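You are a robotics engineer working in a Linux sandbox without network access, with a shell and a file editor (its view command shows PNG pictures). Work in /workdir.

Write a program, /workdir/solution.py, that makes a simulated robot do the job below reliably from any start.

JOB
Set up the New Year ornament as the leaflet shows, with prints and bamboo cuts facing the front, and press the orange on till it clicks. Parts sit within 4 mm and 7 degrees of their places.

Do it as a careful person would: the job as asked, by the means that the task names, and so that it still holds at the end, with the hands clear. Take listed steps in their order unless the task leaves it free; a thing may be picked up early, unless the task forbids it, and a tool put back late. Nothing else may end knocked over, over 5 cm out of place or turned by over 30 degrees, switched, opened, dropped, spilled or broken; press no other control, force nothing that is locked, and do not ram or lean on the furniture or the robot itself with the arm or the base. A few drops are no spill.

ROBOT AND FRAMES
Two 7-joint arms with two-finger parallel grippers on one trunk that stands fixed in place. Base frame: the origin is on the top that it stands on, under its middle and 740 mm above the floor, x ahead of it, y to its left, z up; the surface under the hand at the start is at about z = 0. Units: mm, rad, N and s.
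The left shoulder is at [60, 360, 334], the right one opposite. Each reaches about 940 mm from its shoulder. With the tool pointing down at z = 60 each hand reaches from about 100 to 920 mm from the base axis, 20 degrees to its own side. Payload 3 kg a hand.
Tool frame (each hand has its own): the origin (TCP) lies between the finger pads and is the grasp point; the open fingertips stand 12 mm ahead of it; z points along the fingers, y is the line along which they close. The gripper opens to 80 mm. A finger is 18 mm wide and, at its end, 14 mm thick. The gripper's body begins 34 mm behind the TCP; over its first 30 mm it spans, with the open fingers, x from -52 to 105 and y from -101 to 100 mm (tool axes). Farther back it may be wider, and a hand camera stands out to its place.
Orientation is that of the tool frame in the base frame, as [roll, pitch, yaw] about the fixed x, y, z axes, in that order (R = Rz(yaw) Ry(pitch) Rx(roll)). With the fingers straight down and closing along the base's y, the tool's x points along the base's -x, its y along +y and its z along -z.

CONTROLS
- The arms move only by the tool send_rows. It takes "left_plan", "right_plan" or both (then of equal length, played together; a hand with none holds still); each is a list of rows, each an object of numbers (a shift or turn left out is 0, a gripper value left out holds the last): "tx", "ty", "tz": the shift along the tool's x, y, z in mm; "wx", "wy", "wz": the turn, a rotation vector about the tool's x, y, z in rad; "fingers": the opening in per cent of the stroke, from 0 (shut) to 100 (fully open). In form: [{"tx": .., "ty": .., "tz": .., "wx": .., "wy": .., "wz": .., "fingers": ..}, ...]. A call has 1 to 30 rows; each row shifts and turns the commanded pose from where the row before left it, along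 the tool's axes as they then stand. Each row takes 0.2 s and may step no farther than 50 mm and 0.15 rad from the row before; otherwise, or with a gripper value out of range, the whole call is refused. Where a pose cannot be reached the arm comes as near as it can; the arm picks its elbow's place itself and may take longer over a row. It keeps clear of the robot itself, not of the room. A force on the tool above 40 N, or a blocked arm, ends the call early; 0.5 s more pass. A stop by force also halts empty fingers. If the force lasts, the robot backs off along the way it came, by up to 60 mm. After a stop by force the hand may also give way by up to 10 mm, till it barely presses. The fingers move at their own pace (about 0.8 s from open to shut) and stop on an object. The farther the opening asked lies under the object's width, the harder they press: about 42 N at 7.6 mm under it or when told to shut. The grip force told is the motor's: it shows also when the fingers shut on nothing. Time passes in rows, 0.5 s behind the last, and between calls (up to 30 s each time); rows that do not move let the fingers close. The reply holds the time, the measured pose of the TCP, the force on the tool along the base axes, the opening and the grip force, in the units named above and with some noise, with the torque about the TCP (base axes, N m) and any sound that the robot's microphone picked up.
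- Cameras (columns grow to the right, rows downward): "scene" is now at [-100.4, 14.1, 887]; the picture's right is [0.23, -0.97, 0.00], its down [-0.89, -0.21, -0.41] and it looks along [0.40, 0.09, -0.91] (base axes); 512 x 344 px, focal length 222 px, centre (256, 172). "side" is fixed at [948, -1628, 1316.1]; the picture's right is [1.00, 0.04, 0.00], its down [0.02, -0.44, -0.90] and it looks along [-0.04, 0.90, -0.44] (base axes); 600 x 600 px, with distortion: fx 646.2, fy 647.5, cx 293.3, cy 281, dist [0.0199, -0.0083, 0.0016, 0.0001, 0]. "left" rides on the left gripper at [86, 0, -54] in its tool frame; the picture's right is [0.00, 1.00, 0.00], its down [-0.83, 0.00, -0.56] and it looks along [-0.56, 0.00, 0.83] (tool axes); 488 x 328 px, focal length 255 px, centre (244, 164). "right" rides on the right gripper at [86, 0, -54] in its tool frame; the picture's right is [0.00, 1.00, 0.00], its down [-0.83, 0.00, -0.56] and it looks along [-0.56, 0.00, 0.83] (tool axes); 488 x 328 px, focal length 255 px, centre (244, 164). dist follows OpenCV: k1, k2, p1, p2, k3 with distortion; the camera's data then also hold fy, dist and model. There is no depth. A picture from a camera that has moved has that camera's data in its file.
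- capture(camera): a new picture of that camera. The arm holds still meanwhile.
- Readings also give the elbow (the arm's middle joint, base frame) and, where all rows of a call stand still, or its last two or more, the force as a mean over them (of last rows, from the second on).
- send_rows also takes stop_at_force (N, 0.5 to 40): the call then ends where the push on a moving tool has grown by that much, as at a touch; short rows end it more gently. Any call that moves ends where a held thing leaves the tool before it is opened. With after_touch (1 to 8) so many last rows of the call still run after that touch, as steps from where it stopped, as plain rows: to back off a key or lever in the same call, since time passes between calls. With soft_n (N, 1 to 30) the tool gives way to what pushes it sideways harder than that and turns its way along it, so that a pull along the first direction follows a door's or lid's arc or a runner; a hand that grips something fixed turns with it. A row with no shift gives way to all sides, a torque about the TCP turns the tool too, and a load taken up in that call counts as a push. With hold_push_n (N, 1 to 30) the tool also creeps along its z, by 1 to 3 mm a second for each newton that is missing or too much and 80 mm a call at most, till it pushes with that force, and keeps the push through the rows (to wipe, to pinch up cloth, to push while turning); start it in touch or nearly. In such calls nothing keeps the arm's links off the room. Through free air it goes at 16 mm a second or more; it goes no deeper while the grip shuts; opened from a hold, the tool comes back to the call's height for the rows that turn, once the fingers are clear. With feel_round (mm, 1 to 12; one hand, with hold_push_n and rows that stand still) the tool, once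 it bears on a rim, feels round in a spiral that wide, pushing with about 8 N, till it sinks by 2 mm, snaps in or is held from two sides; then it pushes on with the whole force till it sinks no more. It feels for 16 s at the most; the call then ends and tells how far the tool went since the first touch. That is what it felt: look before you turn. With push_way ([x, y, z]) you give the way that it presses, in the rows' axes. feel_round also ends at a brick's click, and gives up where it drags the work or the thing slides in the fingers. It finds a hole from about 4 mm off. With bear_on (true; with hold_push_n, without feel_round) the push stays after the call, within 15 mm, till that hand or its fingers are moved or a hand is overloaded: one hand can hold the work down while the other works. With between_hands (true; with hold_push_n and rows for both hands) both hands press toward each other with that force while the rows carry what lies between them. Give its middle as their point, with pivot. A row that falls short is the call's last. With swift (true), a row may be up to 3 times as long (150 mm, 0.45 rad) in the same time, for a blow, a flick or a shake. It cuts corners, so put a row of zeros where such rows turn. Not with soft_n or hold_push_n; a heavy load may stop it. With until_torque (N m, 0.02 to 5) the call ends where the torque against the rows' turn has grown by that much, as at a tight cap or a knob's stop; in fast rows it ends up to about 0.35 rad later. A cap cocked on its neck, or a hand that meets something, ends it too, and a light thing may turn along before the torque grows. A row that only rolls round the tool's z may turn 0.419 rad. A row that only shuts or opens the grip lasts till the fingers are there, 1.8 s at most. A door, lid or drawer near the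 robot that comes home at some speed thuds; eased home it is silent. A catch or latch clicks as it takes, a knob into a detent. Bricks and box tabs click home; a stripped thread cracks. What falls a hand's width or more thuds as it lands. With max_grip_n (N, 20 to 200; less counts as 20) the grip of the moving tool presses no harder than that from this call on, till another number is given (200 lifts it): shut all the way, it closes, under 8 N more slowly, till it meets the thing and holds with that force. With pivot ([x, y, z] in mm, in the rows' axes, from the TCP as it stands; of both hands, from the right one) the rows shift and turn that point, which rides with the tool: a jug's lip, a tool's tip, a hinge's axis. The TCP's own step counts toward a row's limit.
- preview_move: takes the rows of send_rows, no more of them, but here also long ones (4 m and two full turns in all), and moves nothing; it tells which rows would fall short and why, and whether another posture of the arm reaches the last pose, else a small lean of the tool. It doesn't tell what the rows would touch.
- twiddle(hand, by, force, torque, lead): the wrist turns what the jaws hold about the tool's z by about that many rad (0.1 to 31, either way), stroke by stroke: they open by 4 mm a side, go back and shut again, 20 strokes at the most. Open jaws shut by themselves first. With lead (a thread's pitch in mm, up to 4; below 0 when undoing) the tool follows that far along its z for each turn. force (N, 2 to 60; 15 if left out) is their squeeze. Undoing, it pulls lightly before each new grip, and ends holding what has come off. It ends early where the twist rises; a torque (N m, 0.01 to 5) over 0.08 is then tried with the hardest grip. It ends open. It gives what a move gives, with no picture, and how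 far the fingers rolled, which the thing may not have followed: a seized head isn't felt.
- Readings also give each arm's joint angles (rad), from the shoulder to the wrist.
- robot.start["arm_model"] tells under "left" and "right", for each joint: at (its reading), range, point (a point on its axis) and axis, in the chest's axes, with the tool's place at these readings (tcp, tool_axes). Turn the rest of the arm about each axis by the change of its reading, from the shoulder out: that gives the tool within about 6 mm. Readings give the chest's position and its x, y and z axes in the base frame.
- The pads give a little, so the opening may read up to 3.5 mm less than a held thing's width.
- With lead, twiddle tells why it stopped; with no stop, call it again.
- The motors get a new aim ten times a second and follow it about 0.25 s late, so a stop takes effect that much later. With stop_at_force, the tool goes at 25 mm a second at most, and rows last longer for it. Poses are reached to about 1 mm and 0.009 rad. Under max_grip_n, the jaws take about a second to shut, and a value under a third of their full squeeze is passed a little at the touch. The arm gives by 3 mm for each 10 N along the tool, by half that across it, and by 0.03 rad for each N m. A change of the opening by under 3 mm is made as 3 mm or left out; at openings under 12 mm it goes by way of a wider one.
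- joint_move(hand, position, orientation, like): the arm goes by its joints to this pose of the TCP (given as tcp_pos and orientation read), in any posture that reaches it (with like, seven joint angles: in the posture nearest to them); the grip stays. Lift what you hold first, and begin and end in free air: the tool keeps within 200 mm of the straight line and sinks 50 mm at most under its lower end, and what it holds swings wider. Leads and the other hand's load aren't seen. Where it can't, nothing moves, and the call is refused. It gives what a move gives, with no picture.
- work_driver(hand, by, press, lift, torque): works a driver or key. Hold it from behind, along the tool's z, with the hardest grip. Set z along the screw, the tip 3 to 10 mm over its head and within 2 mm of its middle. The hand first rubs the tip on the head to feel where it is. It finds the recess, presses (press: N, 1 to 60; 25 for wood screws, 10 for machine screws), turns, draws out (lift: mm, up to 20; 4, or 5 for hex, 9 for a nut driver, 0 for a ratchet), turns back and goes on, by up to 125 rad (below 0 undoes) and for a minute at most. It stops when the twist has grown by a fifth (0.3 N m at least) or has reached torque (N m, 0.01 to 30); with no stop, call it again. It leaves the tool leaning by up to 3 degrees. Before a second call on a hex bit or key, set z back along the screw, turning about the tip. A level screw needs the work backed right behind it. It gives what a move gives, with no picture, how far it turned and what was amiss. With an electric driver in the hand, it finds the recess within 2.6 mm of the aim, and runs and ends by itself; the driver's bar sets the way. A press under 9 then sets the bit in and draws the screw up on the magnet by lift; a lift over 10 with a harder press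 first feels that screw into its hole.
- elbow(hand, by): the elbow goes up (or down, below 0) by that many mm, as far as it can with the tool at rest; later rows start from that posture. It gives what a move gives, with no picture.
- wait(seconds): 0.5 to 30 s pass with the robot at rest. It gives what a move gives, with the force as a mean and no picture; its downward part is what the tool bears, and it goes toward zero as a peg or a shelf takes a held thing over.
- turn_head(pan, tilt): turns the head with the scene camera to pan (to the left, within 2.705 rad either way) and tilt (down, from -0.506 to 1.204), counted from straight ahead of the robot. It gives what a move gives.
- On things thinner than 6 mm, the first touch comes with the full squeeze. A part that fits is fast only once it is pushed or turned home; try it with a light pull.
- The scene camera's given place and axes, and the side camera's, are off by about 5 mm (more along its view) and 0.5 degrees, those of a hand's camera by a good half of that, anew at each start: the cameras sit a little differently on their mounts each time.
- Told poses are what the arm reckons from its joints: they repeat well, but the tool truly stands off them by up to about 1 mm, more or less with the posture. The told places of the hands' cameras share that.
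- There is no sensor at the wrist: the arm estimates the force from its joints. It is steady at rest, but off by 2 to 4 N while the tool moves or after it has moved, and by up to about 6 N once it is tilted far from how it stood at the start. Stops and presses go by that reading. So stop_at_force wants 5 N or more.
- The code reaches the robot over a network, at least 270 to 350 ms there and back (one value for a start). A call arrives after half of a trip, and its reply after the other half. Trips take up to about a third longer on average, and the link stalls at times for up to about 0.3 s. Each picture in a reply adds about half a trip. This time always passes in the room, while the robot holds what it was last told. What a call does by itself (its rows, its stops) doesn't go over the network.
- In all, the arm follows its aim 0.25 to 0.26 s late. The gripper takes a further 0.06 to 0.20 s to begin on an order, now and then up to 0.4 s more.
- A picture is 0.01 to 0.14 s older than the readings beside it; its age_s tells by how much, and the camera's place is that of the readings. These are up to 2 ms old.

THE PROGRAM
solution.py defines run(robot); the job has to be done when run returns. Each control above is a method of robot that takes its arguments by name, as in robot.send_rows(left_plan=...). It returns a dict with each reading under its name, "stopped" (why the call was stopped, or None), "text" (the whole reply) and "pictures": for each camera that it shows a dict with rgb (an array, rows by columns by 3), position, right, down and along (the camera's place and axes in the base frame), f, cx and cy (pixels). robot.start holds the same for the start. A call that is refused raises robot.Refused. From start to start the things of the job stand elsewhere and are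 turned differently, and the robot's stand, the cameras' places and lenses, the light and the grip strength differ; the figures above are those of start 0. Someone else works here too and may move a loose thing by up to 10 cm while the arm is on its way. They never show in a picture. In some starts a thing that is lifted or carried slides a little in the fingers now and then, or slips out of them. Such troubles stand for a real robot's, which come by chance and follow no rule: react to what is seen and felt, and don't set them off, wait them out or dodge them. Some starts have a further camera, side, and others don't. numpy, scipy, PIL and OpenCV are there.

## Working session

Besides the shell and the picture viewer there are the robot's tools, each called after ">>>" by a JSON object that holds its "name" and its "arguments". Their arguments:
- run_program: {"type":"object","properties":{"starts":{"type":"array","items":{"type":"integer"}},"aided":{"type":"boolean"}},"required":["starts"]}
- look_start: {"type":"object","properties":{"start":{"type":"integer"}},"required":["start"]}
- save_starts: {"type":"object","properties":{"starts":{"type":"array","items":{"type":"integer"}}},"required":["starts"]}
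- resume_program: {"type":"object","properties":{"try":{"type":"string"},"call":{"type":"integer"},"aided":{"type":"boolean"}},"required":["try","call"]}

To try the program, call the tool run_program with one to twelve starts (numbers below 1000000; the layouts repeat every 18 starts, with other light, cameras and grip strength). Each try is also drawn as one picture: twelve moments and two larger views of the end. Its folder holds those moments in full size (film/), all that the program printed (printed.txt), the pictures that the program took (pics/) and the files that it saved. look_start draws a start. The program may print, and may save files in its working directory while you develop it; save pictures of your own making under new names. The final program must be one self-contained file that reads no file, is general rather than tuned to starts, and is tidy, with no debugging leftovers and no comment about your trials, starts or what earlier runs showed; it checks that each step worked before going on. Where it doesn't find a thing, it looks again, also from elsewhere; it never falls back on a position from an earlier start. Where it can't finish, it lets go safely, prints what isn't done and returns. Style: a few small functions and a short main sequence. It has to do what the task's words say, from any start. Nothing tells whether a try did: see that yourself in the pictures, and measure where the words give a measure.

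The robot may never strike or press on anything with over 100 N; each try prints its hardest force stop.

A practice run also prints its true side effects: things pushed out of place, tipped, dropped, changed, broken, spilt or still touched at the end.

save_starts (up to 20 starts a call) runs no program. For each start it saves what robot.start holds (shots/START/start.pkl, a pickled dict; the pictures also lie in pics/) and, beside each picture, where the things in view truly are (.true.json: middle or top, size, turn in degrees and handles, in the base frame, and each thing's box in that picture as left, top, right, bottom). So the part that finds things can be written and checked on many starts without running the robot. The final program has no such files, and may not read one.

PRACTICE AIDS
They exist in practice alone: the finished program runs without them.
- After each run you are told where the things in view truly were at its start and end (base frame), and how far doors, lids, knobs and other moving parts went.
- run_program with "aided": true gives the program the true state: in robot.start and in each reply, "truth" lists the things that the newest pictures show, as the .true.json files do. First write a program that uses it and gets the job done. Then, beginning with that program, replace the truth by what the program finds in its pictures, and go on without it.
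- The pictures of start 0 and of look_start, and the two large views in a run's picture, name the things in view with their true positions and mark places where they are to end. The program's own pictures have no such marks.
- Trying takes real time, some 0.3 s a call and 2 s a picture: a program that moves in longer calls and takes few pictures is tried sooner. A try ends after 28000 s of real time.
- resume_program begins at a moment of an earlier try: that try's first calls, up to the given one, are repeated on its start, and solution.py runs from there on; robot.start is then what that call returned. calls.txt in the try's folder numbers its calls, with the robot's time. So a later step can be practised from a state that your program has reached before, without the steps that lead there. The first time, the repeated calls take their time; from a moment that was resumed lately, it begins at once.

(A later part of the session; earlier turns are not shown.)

```bash
cd /workdir && cat src/h_grasp.py
```

```text
# ---------------------------------------------------------------- choosing a grasp

DOWN = np.diag([-1.0, 1.0, -1.0, 1.0])
SPARE_TO_TAKE, SPARE_TO_LEAVE = (9, 14, 22), (7, 11)  # by how much the jaws may stand wider than the part
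NEARLY_SHUT = 14
HEIGHTS = flat(z=np.array([0, 7, 15, 25, 40, 60, 90, 130])[:, None])
SIGHT = balls(2, np.linspace((80, 0, -49), (30, 0, -12), 14))  # from a hand's camera towards its fingers


@functools.cache
def grasps(kind, lying):
    """Tool poses in a thing's frame, widths, dislikes, and families: grasps that only its symmetry tells apart.

    A thing that lies is best taken so that the hand can set it upright; if need be, with the very tips or by its ends."""
    jaws = [(flat(*point, heading * DEG), width, dislike, (k, heading % (kind.period or 1)))
            for k, (point, width, headings, dislike) in enumerate(kind.holds) for heading in headings]
    jaws += [(flat(*kind.shape.middle) @ UPRIGHT @ flat(yaw=heading * DEG), 2 * kind.shape.middle[2], 90, (-1, heading))
             for heading in ACROSS if lying and kind in (FOOT, TUB, BARREL)]
    rows = [(T @ pose(turn=(0, pitch * DEG, 0)) @ DOWN @ flat(z=-back), width,
             dislike + back ** 2 / 16 + lying * T[2, 2] * max(abs(pitch - 10) - 40, 0) / 2, (*family, pitch, back))
            for T, width, dislike, family in jaws for pitch in range(-170, 190, 10) for back in range(0, 1 + 16 * lying, 4)]
    holds, widths, dislikes, families = map(np.array, zip(*rows))
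    return holds, widths, dislikes, np.unique(families, axis=0, return_inverse=True)[1].ravel()


def hand_room(tools, widths, spares, blocks):
    """For each tool pose the opening that leaves the most room on the way down to it, and that room."""
    openings = np.clip(np.add.outer(spares, widths), NEARLY_SHUT, 80)
    rooms = np.tile(clearance(carried(HEIGHTS @ tools, HAND_BODY), blocks, far=12).min(0), (len(spares), 1))
    free = rooms[0] > -2
    for room, opening in zip(rooms, openings if free.any() else ()):
        fingers = finger_balls(HEIGHTS @ tools[free], opening[free])
        room[free] = np.minimum(room[free], clearance(fingers, blocks, far=12).min(0))
    best = (rooms + openings / 100).argmax(0), np.arange(len(tools))
    return openings[best], rooms[best]


def swing_cost(a, b):
    """The dislike for carrying a part between two postures."""
    return 0.3 * dot((a - b) * JOINT_WEIGHTS, (a - b) * JOINT_WEIGHTS)


def postures_over(cell, arm, tools, lift, slack):
    """For each tool pose the best posture in free air from which to go straight down to it, and its cost."""
    height = np.maximum(headroom(cell, tools, arm.rough_hand()), lift)
    Q = arm.postures(flat(z=np.minimum([0 * height, height, height + 30 * (not slack)], 500)) @ tools)
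    cost = arm.strain(Q).max(0) + norm(Q[2] - Q[0]) / 2 + bool(arm.load) * swing_cost(arm.q, Q[1])
    cost = np.nan_to_num(cost, nan=np.inf)
    few = np.argsort(cost, 1)[:, slice(30) if slack else slice(0, 21, 3)]
    Q, cost = np.nan_to_num(np.take_along_axis(Q[:2], few[None, ..., None], 2)), np.take_along_axis(cost, few, 1)
    low, parked = arm.rough_balls(Q[0]), cell.other(arm).rough_balls(PARKED)
    room = np.minimum.reduce([clearance(low[..., 5:16, :], cell.blocks(), 40) - 10, cell.robot_room(low, parked),
                              cell.room(arm, Q[1], parked)])
    cost = np.where(room > -slack, cost + 3 * np.exp(-np.maximum(room, -slack) / 10) + arm.balking(Q[0]), np.inf)
    best = np.arange(len(tools)), cost.argmin(1)
    return Q[1][best], cost[best]


class Approaches:
    """Ways for the hands to come down to each of some tool poses, with their openings, postures and costs.

    They come from at least `lift` higher up; `slack` eases the arms' margins."""

    def __init__(self, cell, arms, tools, widths, spares, blocks, lift=0, slack=0):
        tilt = np.arccos(np.clip(-tools[:, 2, 2], -1, 1))
        steep, room, self.opening = tilt < 65 * DEG, np.full(len(tools), -np.inf), np.zeros(len(tools))
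        if steep.any():
            self.opening[steep], room[steep] = hand_room(tools[steep], widths[steep], spares, blocks)
        free = room > (-0.7 if arms[0].load else 0.8)
        self.q, self.cost = np.zeros((len(arms), len(tools), 7)), np.full((len(arms), len(tools)), np.inf)
        for k, arm in enumerate(arms if free.any() else ()):
            self.q[k, free], cost = postures_over(cell, arm, tools[free], lift, slack)
            blind = clearance(carried(HEIGHTS[1] @ tools[free], SIGHT), blocks) < 0
            cost += 4 * blind + 6 * arm.dazzled()
            self.cost[k, free] = cost + 8 * np.exp(-room[free] / 3) + 2 * tilt[free] ** 2


def blocks_with(cell, thing, T):
    """What is in the way once the thing stands at this pose."""
    return cell.blocks([thing]) + Thing(thing.kind, T).blocks()


def ways_to_take(cell, thing, slack=0):
    """Where nothing else will do, the hand goes as near to the robot's body as the robot lets it."""
    holds, widths, *_ = grasps(thing.kind, not thing.standing())
    ways = Approaches(cell, cell.arms, thing.world() @ holds, widths, SPARE_TO_TAKE, cell.blocks() + MAST, slack=slack)
    if ways.cost.min() < np.inf or slack > 10 or any(arm.balked for arm in cell.arms):
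        return ways
    return ways_to_take(cell, thing, slack + 4)


def ways_to_leave(cell, thing, goal):
    holds, widths, *_ = grasps(thing.kind, not thing.standing())
    lift = headroom(cell, goal[None], bulk(thing)) * (thing.kind is not BOARD)
    return Approaches(cell, cell.arms, goal @ holds, widths, SPARE_TO_LEAVE, blocks_with(cell, thing, goal), lift)


class Pick:
    """The best grasp that serves both to take a thing and to set it at a goal; its cost is infinite if none does."""

    def __init__(self, cell, thing, goal=None):
        holds, widths, dislikes, family = grasps(thing.kind, not thing.standing())
        self.thing, self.taking = thing, ways_to_take(cell, thing)
        costs = self.taking.cost + dislikes
        if goal is not None:
            leaving = self.leaving = ways_to_leave(cell, thing, goal)
            for a, k in np.argwhere(costs < np.inf):
                alike = a, family == family[k]
                costs[a, k] += (leaving.cost[alike] + swing_cost(self.taking.q[a, k], leaving.q[alike])).min()
        a, k = np.unravel_index(costs.argmin(), costs.shape)
        self.arm, self.q, self.cost = cell.arms[a], self.taking.q[a, k], costs[a, k]
        self.hold, self.width, self.opening = holds[k], widths[k], self.taking.opening[k]


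def shoves(cell, thing):
    """Ways to push a part with the fingertips to where it has more room: cost, arm, posture, first and last pose."""
    dots, blocks = apply(thing.T, thing.shape.dots[:200]), cell.blocks([thing]) + MAST
    spare, heading, pitch = grid((13, 25), range(0, 360, 30), (-40, -30, -15, 0, 30, 45, 60)).T
    tips = flat(-spare, 0, dots[:, 2].min() + 13, heading * DEG) @ frame(spin(Y, pitch * DEG), 0 * Z) @ DOWN @ flat(z=-8)
    for lane in flat(*thing.centre()[:2], 0, np.arange(0, 360, 20) * DEG):
        way = flat(*np.outer(lane[:3, 0], range(0, 75, 5)))
        room = clearance(carried(way, balls(0, dots)), blocks + cell.body, -np.inf, 90)
        if room.min() > min(room[0] - 1, 2) and room[-1] > room[0] + 5:
            along, aside, _ = apply(inv(lane), dots).T
            first = lane @ flat(along[abs(aside) < 20].min()) @ tips
            coming, going = (Approaches(cell, cell.arms, tools, 0 * spare, [NEARLY_SHUT], in_way, slack=12)
                             for tools, in_way in ((first, blocks + thing.blocks()), (way[-1] @ first, blocks)))
            for a, k in np.argwhere(coming.cost + going.cost < np.inf):
                cost = coming.cost[a, k] + going.cost[a, k] - room[-1] / 5
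                yield cost, cell.arms[a], coming.q[a, k], first[k], way[-1] @ first[k]


def ways_to_place(cell, arm, poses):
    """Ways to set the held thing at each of these poses, which differ only in where it faces."""
    return Approaches(cell, [arm], poses @ inv(arm.load.T), np.full(len(poses), arm.span), SPARE_TO_LEAVE,
                      blocks_with(cell, arm.load, poses[0]), slack=4.5)


def plan_place(cell, arm, goal):
    """The posture over the goal and the opening to let go with. A thing that is alike all round is turned to suit."""
    thing = arm.load
    turns = flat(yaw=np.arange(0, 360, thing.kind.period or 10) * DEG)
    ways = ways_to_place(cell, arm, goal @ turns)
    cost = ways.cost[0]
    if cost.min() == np.inf:
        raise NoWay(f'the hand has no room to set the {thing.name} there')
    thing.T = thing.T @ inv(turns[cost.argmin()])
    return ways.q[0, cost.argmin()], ways.opening[cost.argmin()]


def free_spots(cell):
    """Roomy spots on the table, the best first, each as poses that face all ways."""
    spots = grid(range(200, 601, 40), range(-520, 521, 40), [0])
    room = clearance(balls(0, spots + 12 * Z)[:, None], cell.blocks() + cell.body, -np.inf, 130)
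    worth, fit_for_use = room - norm(spots - [380, 0, 0]) / 12, (room > 65) & on_table(cell.table + [0, 0, 70], spots)
    spots = peaks(flat(*spots[fit_for_use].T), worth[fit_for_use], 14, 90, np.pi)
    return spots[:, None] @ flat(yaw=np.arange(0, 360, 30) * DEG)


def stopover(cell, thing, *ways):
    """A pose on a free spot where the thing can be handled with a good grasp of each of these ways."""
    (holds, widths, *_), options = grasps(thing.kind, not thing.standing()), []
    for poses in free_spots(cell):
        cost = 0
        for way in ways:
            good = np.argsort(way.cost.min(0) + 99 * (holds[:, 2, 2] > -np.cos(65 * DEG)))[:16]
            there = Approaches(cell, cell.arms, (poses[:, None] @ holds[good]).reshape(-1, 4, 4),
                               np.tile(widths[good], len(poses)), SPARE_TO_TAKE, cell.blocks([thing]))
            costs = there.cost.reshape(2, len(poses), -1) + way.cost[:, None, good]
            cost = cost + (costs.min((0, 2)) if thing.kind.period else np.full(len(poses), costs.min()))
        options += [(cost.min(), poses[cost.argmin()])] * int(cost.min() < np.inf)
        if len(options) == 3:
            break
    if not options:
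        raise NoWay(f'there is no free spot for the {thing.name}')
    return min(options, key=lambda option: option[0])[1]
```

```bash
cd /workdir && cat src/f_motion.py src/e_arm.py; cat t125.py
```

```text
# ---------------------------------------------------------------- moving

FREE_AIR = 90  # the arms travel above this, over any loose part wherever it may be
ABOVE_ALL = 280  # and above this while the tall things are not yet found
MARGIN = 18
PARKED = np.array([-1.5, -0.4, 0, 1.9, 0, 1.5, -0.8])
JOINT_WEIGHTS = np.array([1, 1, 0.8, 1, 0.6, 0.6, 0.3])
MAST = [drum(58, 0, 60), block(96, 32, 0, 110, flat(-20)), drum(40, 0, 680, pose((-10, 0, 100), (0, -0.19, 0))),
        drum(110, 740, 980, flat(-120))]


class Arm(Linkage):
    """An arm's readings, its camera, and what it holds."""

    def __init__(self, start, side):
        super().__init__(start, side)
        self.side, self.slip, self.load, self.span = side, Node(), None, 0
        self.refused, self.balked = collections.deque(maxlen=6), collections.deque(maxlen=6)  # postures
        self.note(start)
        picture = start['pictures'][side]
        axes = Rotation.from_matrix(np.transpose([picture[k] for k in ('right', 'down', 'along')])).as_matrix()
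        self.mount = Node(inv(self.tool) @ frame(axes, picture['position']))
        self.aim, self.gain = self.tool, np.ones(3, np.float32)
        base = flat(*self.points[0, :2])
        self.base = [drum(104, 0, 180, base), drum(85, 0, 280, base), block(110, 110, 0, 80, base @ flat(-70), 60)]

    def note(self, reply):
        """Takes up the readings. `tool` is where the joints put the tool, `stance` where the pictures do."""
        def read(name):
            return np.array(reply[f'{self.side}_{name}'])
        self.tool = frame(Rotation.from_euler('xyz', read('orientation')).as_matrix(), read('tcp_pos'))
        self.q, self.width, self.force = read('joint angles'), float(read('gripper_width')), read('wrist_force')
        self.stance = self.slip.parent = Node(self.tool)

    def reckoned(self, tool):
        """The reading at which the tool will truly have this pose, going by the last fit."""
        return self.tool @ inv(self.stance.T) @ tool

    def dazzled(self):
        """Whether its camera is so bright that pale things no longer show."""
        return self.gain.max() > 1.45

    def balking(self, q):
        """The dislike for postures with the wrist beside the arm's own base, or where the arm has fallen short."""
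        def wrist(q):
            return self.forward(q)[1][..., 13, :2]
        return (np.exp(np.minimum(240 - norm(wrist(q) - self.points[0, :2]), 60) / 20)
                + sum(8 * np.exp(-(norm(wrist(q) - wrist(p)) / 60) ** 2) for p in self.balked))

    def rough_hand(self):
        return np.vstack([ROUGH_HAND, carried(self.load.T, bulk(self.load))]) if self.load else ROUGH_HAND

    def rough_balls(self, q):
        tool, links = self.forward(q)
        return np.concatenate([links, carried(tool, self.rough_hand())], -2)


def bulk(thing):
    """A few balls that cover a thing."""
    return balls(8, np.unique((np.vstack([thing.shape.corners, thing.shape.dots[:40]]) / 12).round(), axis=0) * 12)


class Cell:
    """The robot and the things known to stand around it."""

    def __init__(self, robot):
        self.robot, self.things, self.board, self.holder, self.leaflet = robot, [], None, None, None
        self.floor, self.heard = ABOVE_ALL, ''
        self.table = ConvexHull(grid((-40, 800), (-740, 740))).equations
        self.arms = [Arm(robot.start, side) for side in ('left', 'right')]
        self.body = MAST + self.arms[0].base + self.arms[1].base  # with the berth that the robot gives itself

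    def other(self, arm):
        return self.arms[arm is self.arms[0]]

    def call(self, control, **arguments):
        """Uses a control, and notices when a held thing has slipped out. Gives why it was stopped, if it was."""
        try:
            reply = getattr(self.robot, control)(**arguments)
        except self.robot.Refused as refusal:
            raise NoWay(f'{control} was refused: {refusal}') from None
        self.heard += str(reply.get('heard', ''))
        for arm in self.arms:
            arm.note(reply)
        for arm in self.arms:
            if arm.load and (arm.width < 0.35 * arm.span or 'left the tool' in str(reply['stopped'])):
                thing, arm.load = arm.load, None
                thing.attach(None, flat(*arm.tool[:2, 3]))
                for each in self.arms:
                    each.aim = each.tool
                raise Lost(thing)
        return reply['stopped']

    def blocks(self, without=()):
        left_out = [*without, *(arm.load for arm in self.arms)]
        return [b for thing in self.things if thing not in left_out for b in thing.blocks()]

    def shoot(self, *arms):
        """Pictures from these hands, once they have come to rest."""
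        self.call('wait', seconds=0.5)
        spheres = [part for a in self.arms
                   for part in (a.forward(a.q)[1], carried(a.tool, HAND_BODY), finger_balls(a.tool, a.width))]
        spheres += [balls(80, np.linspace(a.points[0] * [1, 1, 0], a.points[0], 5)) for a in self.arms]
        spheres = np.vstack([*spheres, balls(60, [[0, 0, 20], [0, 0, 90]])])
        shots = [Shot(arm, self.robot.capture(camera=arm.side)['pictures'][arm.side], spheres, self.table) for arm in arms]
        for shot in shots:
            shot.balance()
        return shots

    def slide(self, arm, tool, step=40, **options):
        """Moves the tool in a straight line. Gives why it was stopped, if it was."""
        start, way = arm.aim, twist(inv(arm.aim) @ tool).reshape(2, 3)
        count, rows = int(max(norm(way) / (step, 0.1))) + 1, []
        for k in range(1, count + 1):
            row = twist(inv(arm.aim) @ start @ pose(*way * k / count))
            row = np.r_[row[:3].round(1), row[3:].round(3)]
            arm.aim = arm.aim @ pose(row[:3], row[3:])
            rows.append(dict(zip(('tx', 'ty', 'tz', 'wx', 'wy', 'wz'), row.tolist())))
        for k in range(0, count, 30):
            if stopped := self.call('send_rows', **{f'{arm.side}_plan': rows[k:k + 30]}, **options):
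                arm.aim = start @ pose(*way * (apply(inv(start), arm.tool[:3, 3]) @ way[0]) / (way[0] @ way[0] + 1e-3))
                break
        if (apart(arm.aim, arm.tool) > (2.5, 0.03)).any():
            arm.aim = arm.tool
        return stopped

    def reach(self, arm, tool, step=40, suspect=None, **options):
        """Slides to a pose that nothing should keep the hand from. If something does, the suspect is looked for."""
        for _ in range(2):
            if stopped := self.slide(arm, tool, step, **options):
                break
            if (apart(tool, arm.tool) < (2.5, 0.03)).all():
                return
        if stopped and 'blocked' not in stopped:
            raise Lost(suspect) if suspect else Trouble(f'the {arm.side} hand was {stopped}')
        arm.balked.append(arm.q)
        raise NoWay(f'the {arm.side} hand fell short')

    def grip(self, arm, opening, **options):
        self.call('send_rows', **{f'{arm.side}_plan': [{'fingers': min(opening / 0.8, 100)}]}, **options)

    def room(self, arm, q, others=None):
        """How much more than the margins each posture keeps from everything; below 0 it is too near."""
        spheres, other = arm.rough_balls(q), self.other(arm)
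        others = other.rough_balls(other.q) if others is None else others
        return np.minimum.reduce([clearance(spheres[..., 5:, :], self.blocks(), self.floor) - MARGIN,
                                  self.robot_room(spheres, others), *[150 * norm(q - p) - 30 for p in arm.refused]])

    def robot_room(self, spheres, others):
        """How far an arm's balls keep from the robot's body, the other arm's balls and the arm's own links."""
        return np.minimum.reduce([clearance(spheres[..., 5:, :], self.body, -np.inf), gap(spheres, others) - 24,
                                  gap(spheres[..., :5, :], spheres[..., 12:, :]) - 26,
                                  gap(spheres[..., 5:10, :], spheres[..., 16:, :]) - 8])

    def straying(self, arm, q):
        """How far each posture takes the load from where it is best carried: low, and over the table's open part."""
        if not arm.load:
            return 0 * q[..., 0]
        spot = apply(arm.forward(q)[0] @ arm.load.T, arm.load.shape.middle)
        under = balls(40, spot * [1, 1, 0] + 30 * Z)[:, None]
        return np.maximum.reduce([spot[:, 2] - 270, (spot[:, :2] @ self.table[:, :2].T + self.table[:, 2]).max(1) + 90,
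                                  -clearance(under, self.leaflet.blocks() + self.body, -np.inf, 0)])

    def advance(self, arm, a, b, stray):
        """How far the straight way from posture a to b is clear. From a tight spot it only must not get tighter."""
        along = np.linspace(a, b, int(norm((b - a) * JOINT_WEIGHTS) / 0.035) + 2)
        room = self.room(arm, along)
        blocked = np.flatnonzero((room < min(room[0] - 0.5, -3)) | (self.straying(arm, along) > stray))
        return along[max(blocked[0] - 4, 0)] if len(blocked) else b

    def route(self, arm, goal):
        """Postures from here to the goal, with a clear straight way between each two.

        Ways grow from both ends till they meet. The longer that takes, the farther the load may stray."""
        trees, target, least = ([[arm.q]], [[goal]]), goal, self.straying(arm, np.array([arm.q, goal])).max()
        for turn in range(900):
            stray = least + 15 + turn ** 2 / 300
            for tree in trees[::(-1) ** turn]:
                way = tree[norm((np.array([way[-1] for way in tree]) - target) * JOINT_WEIGHTS).argmin()]
                end = self.advance(arm, way[-1], target, stray)
                tree.append(way + [end])
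                met, target = end is target, end
            if met:
                return self.shorten(arm, trees[0][-1] + trees[1][-1][-2::-1], stray)
            target = tree[DICE.integers(len(tree))][-1] + DICE.normal(0, min(0.1 + turn / 60, 0.6), 7)
            target = np.clip(target, arm.low + 0.15, arm.high - 0.15)
        raise NoWay(f'the {arm.side} arm has no clear way')

    def shorten(self, arm, way, stray):
        """Leaves out the postures that a way can do without."""
        for k in range(len(way) - 1, 0, -1):
            if k == 1 or self.advance(arm, way[0], way[k], stray) is way[k]:
                return way[:1] + self.shorten(arm, way[k:], stray)
        return way

    def hop(self, arm, q, halvings=2):
        """One move by the joints. Where the robot refuses it, it is made in halves, and at last by rows."""
        tool = arm.forward(q)[0]
        try:
            stopped = self.call('joint_move', hand=arm.side, position=tool[:3, 3].tolist(), like=q.tolist(),
                                orientation=Rotation.from_matrix(tool[:3, :3]).as_euler('xyz').tolist())
        except NoWay:
            if halvings:
                self.hop(arm, (arm.q + q) / 2, halvings - 1)
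                return self.hop(arm, q, halvings - 1)
            stopped = self.slide(arm, tool)
            if not stopped and abs((arm.q - q) * JOINT_WEIGHTS).max() > 0.25:
                arm.refused.append(q)
                raise
        arm.aim = arm.tool if stopped or (apart(tool, arm.tool) > (2.5, 0.03)).any() else tool
        if stopped:
            raise Trouble(f'the {arm.side} arm was {stopped}')

    def travel(self, arm, goal):
        """Takes the arm through free air to these joint angles, in short moves."""
        if abs(goal - arm.q).max() < 0.03:
            return
        way = self.route(arm, goal)
        for a, b in zip(way, way[1:]):
            for q in np.linspace(a, b, int(abs((b - a) * JOINT_WEIGHTS).max() / 0.7) + 2)[1:]:
                self.hop(arm, q)

    def rise(self, arm):
        """Lifts the hand straight up into free air, gently at first."""
        height = min(headroom(self, arm.aim[None], arm.rough_hand())[0], 250)
        top = flat(z=height) @ arm.aim
        if height > 30:
            self.reach(arm, flat(z=25) @ arm.aim, step=7)
        if height > 0:
            self.reach(arm, top)

    def park(self, arm):
        if abs(arm.q - PARKED).max() > 0.3:
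            self.travel(arm, PARKED)

    def make_way(self, arm):
        """Parks the other arm. Where this one is in its way, it leaves first."""
        try:
            self.park(self.other(arm))
        except NoWay:
            self.park(arm)
            self.park(self.other(arm))

    def aim_camera(self, arms, spot, distances, tilts, dislike, subjects=(), others=None):
        """Takes one of the hands to where its camera has a free view of the spot. Gives that arm, or None."""
        heading, tilt, distance = grid(np.arange(0, 360, 20) * DEG, np.multiply(tilts, DEG), distances).T
        looking_down = frame([Y, X, -Z], np.outer(distance, Z))
        cameras = flat(*spot, heading) @ frame(spin(Y, -tilt), np.zeros(3)) @ looking_down
        towards = unit(cameras[:, :3, 3] - spot)
        sight = np.stack([balls(8, spot + towards * s) for s in np.linspace(45, min(distances) - 40, 16)], 1)
        hidden = clearance(sight, self.blocks(subjects) + MAST, -np.inf) < 0
        if others is not None:
            hidden |= gap(sight, others[others[:, 3] > 8]) < -8
        wish, options = 4 * hidden + distance / 200 + dislike(towards), []
        for arm in arms:
            Q = arm.postures(cameras @ inv(arm.mount.T))
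            cost = np.nan_to_num(arm.strain(Q) / 2 + norm((Q - arm.q) * JOINT_WEIGHTS) / 6, nan=np.inf) + wish[:, None]
            best = np.argsort(cost, 1)[:, :12:4]
            Q, cost = np.take_along_axis(Q, best[..., None], 1), np.take_along_axis(cost, best, 1)
            Q, cost = Q[cost < np.inf], cost[cost < np.inf] + 10 * arm.dazzled()
            if len(Q):
                rooms = self.room(arm, Q, self.other(arm).rough_balls(PARKED) if others is None else others)
                options += [(c + 3 * np.exp(-room / 10), arm, q) for c, q, room in zip(cost, Q, rooms) if room > 3]
        for _, arm, q in sorted(options, key=lambda option: option[0])[:12:3]:
            try:
                if others is None:
                    self.make_way(arm)
                self.travel(arm, q)
                return arm
            except NoWay as trouble:
                print(f'Trying another view, as {trouble}.')
        return None

    def look(self, spot, distances, tilts, dislike, arms=None, subjects=()):
        """A list with a picture of the spot, or without where no hand gets there."""
        arm = self.aim_camera(arms or self.arms, np.array(spot, float), distances, tilts, dislike, subjects)
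        return self.shoot(arm) if arm else []


def headroom(cell, tools, hand):
    """How far each tool has to go up till the hand (balls) is in free air."""
    spheres = carried(tools, hand)
    least = np.maximum(cell.floor + MARGIN + 4 - (spheres[..., 2] - spheres[..., 3]).min(-1), 0)
    height, blocks = np.full(len(tools), np.inf), cell.blocks()
    for more in range(0, 220, 20):
        low = np.flatnonzero(height == np.inf)
        free = low[clearance(spheres[low] + np.outer(least[low] + more, [0, 0, 1, 0])[:, None], blocks) > MARGIN + 3]
        height[free] = least[free] + more
    return height
# ---------------------------------------------------------------- the arms' geometry

def balls(radius, centres):
    return np.c_[centres, np.broadcast_to(radius, len(centres))]


def carried(T, spheres):
    """The balls (x, y, z, radius) as carried by each pose."""
    centres = apply(T, spheres[:, :3])
    return np.concatenate([centres, np.broadcast_to(spheres[:, 3:], centres.shape[:-1] + (1,))], -1)


def gap(some, others):
    """Least distance between two sets of balls."""
    between = norm(some[..., :, None, :3] - others[..., None, :, :3])
    return (between - some[..., :, None, 3] - others[..., None, :, 3]).min((-1, -2))


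ROUGH_HAND = np.vstack([balls(42, grid([0], [-75, -38, 0, 38, 75], [-68])),
                        balls(24, grid([0], [-45, -15, 15, 45], [-12])),
                        balls(28, [[90, 0, -65], [50, 0, -80], [-38, 0, -62]]),
                        balls(50, [[0, 0, -130], [0, 45, -130]])])
HAND_BODY = np.vstack([balls(12, grid([-12, 12], np.linspace(-95, 95, 15), [-42])),
                       balls(27, grid([0], np.linspace(-84, 82, 10), [-62])),
                       balls(33, grid([0], np.linspace(-78, 76, 7), [-88])),
                       balls(13, grid([-43], [-9, 9], [-53, -71])),
                       balls(14, grid([82, 99], [-6, 6], [-57, -73])),
                       balls(12, [[40, 0, -87], [55, 0, -81], [70, 0, -76]]),
                       balls(48, [[0, 0, -130], [0, 0, -165]]), balls(34, [[0, 62, -132]])])
FINGER = np.vstack([balls(4.5, grid([-4.7, 0, 4.7], np.linspace(inner, outer, 2 + (outer > 14)), [z]))
                    for z, inner, outer in ((7.7, 4.5, 9.5), (2, 4.5, 10.5), (-4, 5.5, 13), (-10, 9, 16),
                                            (-16, 11, 19), (-23, 10, 22), (-30, 7, 22))])


def finger_balls(tools, openings):
    return np.concatenate([carried(tools @ flat(yaw=yaw) @ flat(y=openings / 2), FINGER) for yaw in (0, np.pi)], -2)


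def swing(axis, u, v):
    """The angle about the axis that takes u towards v."""
    return np.arctan2(dot(np.cross(u, v), axis), dot(u, v) - dot(u, axis) * dot(v, axis))


def swing_twice(a, b, u, v, branch):
    """The angles about two square axes that take u to v, turning about b first."""
    middle = (dot(v, a)[..., None] * a + dot(u, b)[..., None] * b
              + (branch * np.sqrt(dot(u, u) - dot(v, a) ** 2 - dot(u, b) ** 2))[..., None] * np.cross(a, b))
    return swing(a, middle, v), swing(b, u, middle)


class Linkage:
    """The joints of one arm, with balls for its links."""

    def __init__(self, start, side):
        model = start['arm_model'][side]
        chest = frame(np.transpose(start['chest axes']), start['chest position'])
        self.at, (self.low, self.high) = np.array(model['at']), np.transpose(model['range'])
        self.whim = np.zeros(7)  # a liking for some postures, drawn anew so that a second try goes another way
        self.points, self.axes = apply(chest, np.array(model['point'])), unit(model['axis'] @ chest[:3, :3].T)
        self.tool_at = chest @ frame(Rotation.from_matrix(np.transpose(model['tool_axes'])).as_matrix(), model['tcp'])
        (shoulder, _, upper, elbow, wrist, _, flange), a = self.points, self.axes
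        back, up = a[4] * np.sign(a[4] @ (elbow - wrist)), -self.tool_at[:3, 2]
        inward = -a[5] * np.sign(shoulder[1])
        self.link_balls = [
            (0, balls(66, [shoulder + 60 * a[1], shoulder - 60 * a[1]])),
            (1, balls(62, np.linspace(shoulder, upper, 5)[1:4])),
            (2, balls(66, [elbow + 50 * a[3], elbow - 50 * a[3]])),
            (4, balls(60, [wrist + 340 * back, wrist + 280 * back, wrist + 220 * back])),
            (4, balls([42, 42, 55], [wrist + k * back + j * inward for k, j in ((150, 60), (80, 85), (0, 70))])),
            (5, balls(54, [wrist, flange + 75 * up, flange + 140 * up]))]

    def turn(self, joint, by):
        axes = spin(self.axes[joint], by)
        return frame(axes, self.points[joint] - axes @ self.points[joint])

    def forward(self, q):
        """The tool's pose and the links' balls for joint angles."""
        links = list(itertools.accumulate((self.turn(j, q[..., j] - self.at[j]) for j in range(7)), np.matmul))
        return links[6] @ self.tool_at, np.concatenate([carried(links[j], b) for j, b in self.link_balls], -2)

    @np.errstate(invalid='ignore')
    def postures(self, tools):
        """A fan of joint angles for each tool pose; NaN where one is out of range."""
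        (shoulder, _, _, elbow, wrist, _, _), a = self.points, self.axes
        d7 = np.linspace(self.low[6] + 0.1, self.high[6] - 0.1, 48)[:, None, None] - self.at[6]
        G = (tools @ inv(self.tool_at))[..., None, None, None, :, :] @ self.turn(6, -d7)
        u, v, span = wrist - elbow, shoulder - elbow, apply(inv(G), shoulder) - wrist
        d4 = swing(a[3], u, v) - np.arccos((u @ u + v @ v - dot(span, span)) / (2 * norm(u) * norm(v)))
        both = np.array([1, -1])
        d5, d6 = swing_twice(a[4], a[5], span, apply(self.turn(3, -d4), shoulder) - wrist, both[:, None])
        R = G[..., :3, :3] @ spin(a[5], -d6) @ spin(a[4], -d5) @ spin(a[3], -d4)
        d1, d2 = swing_twice(a[0], a[1], a[2], R @ a[2], both)
        d3 = swing(a[2], a[3], spin(a[1], -d2) @ spin(a[0], -d1) @ R @ a[3])
        q = np.stack(np.broadcast_arrays(d1, d2, d3, d4, d5, d6, d7), -1) + self.at
        q = ((q - self.low) % (2 * np.pi) + self.low).reshape(tools.shape[:-2] + (-1, 7))
        q[~((q > self.low + 0.05) & (q < self.high - 0.05)).all(-1)] = np.nan
        return q

    def strain(self, q):
        """How awkward a posture is."""
        room = np.minimum(q - self.low, self.high - q)
        return np.exp(-room / 0.2).sum(-1) * 2 + q ** 2 @ [0.03, 0, 0.12, 0, 0.06, 0, 0] + (q - self.at) @ self.whim
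from t34 import *
for run,n in(('033_start128',121),('028_start115',119)):
    shots,things,thing,D=snap(run,n)
    robot=Mock(pickle.load(open(f'shots/2/start.pkl','rb'))); cell=robot.cell=Cell(robot); cell.things=things; cell.floor=FREE_AIR
    cell.board,cell.holder,cell.leaflet=[[x for x in cell.things if x.kind is kk][0] for kk in(BOARD,HOLDER,LEAFLET)]
    if n==119: thing.T=flat(399,320); thing=[t for t in things if t.kind is TUB and t.T[2,2]<0][0]
    for a in cell.arms: cell.hop(a,PARKED)
    t0=time.time(); _,arm,q,a,b=min(shoves(cell,thing),key=FIRST); print(thing.centre(),arm.side,a[:3,3],b[:3,3],'z',a[:3,2],'y',a[:3,1],clearance(carried(a,ROUGH_HAND)[None],cell.body,-np.inf),time.time()-t0)
```

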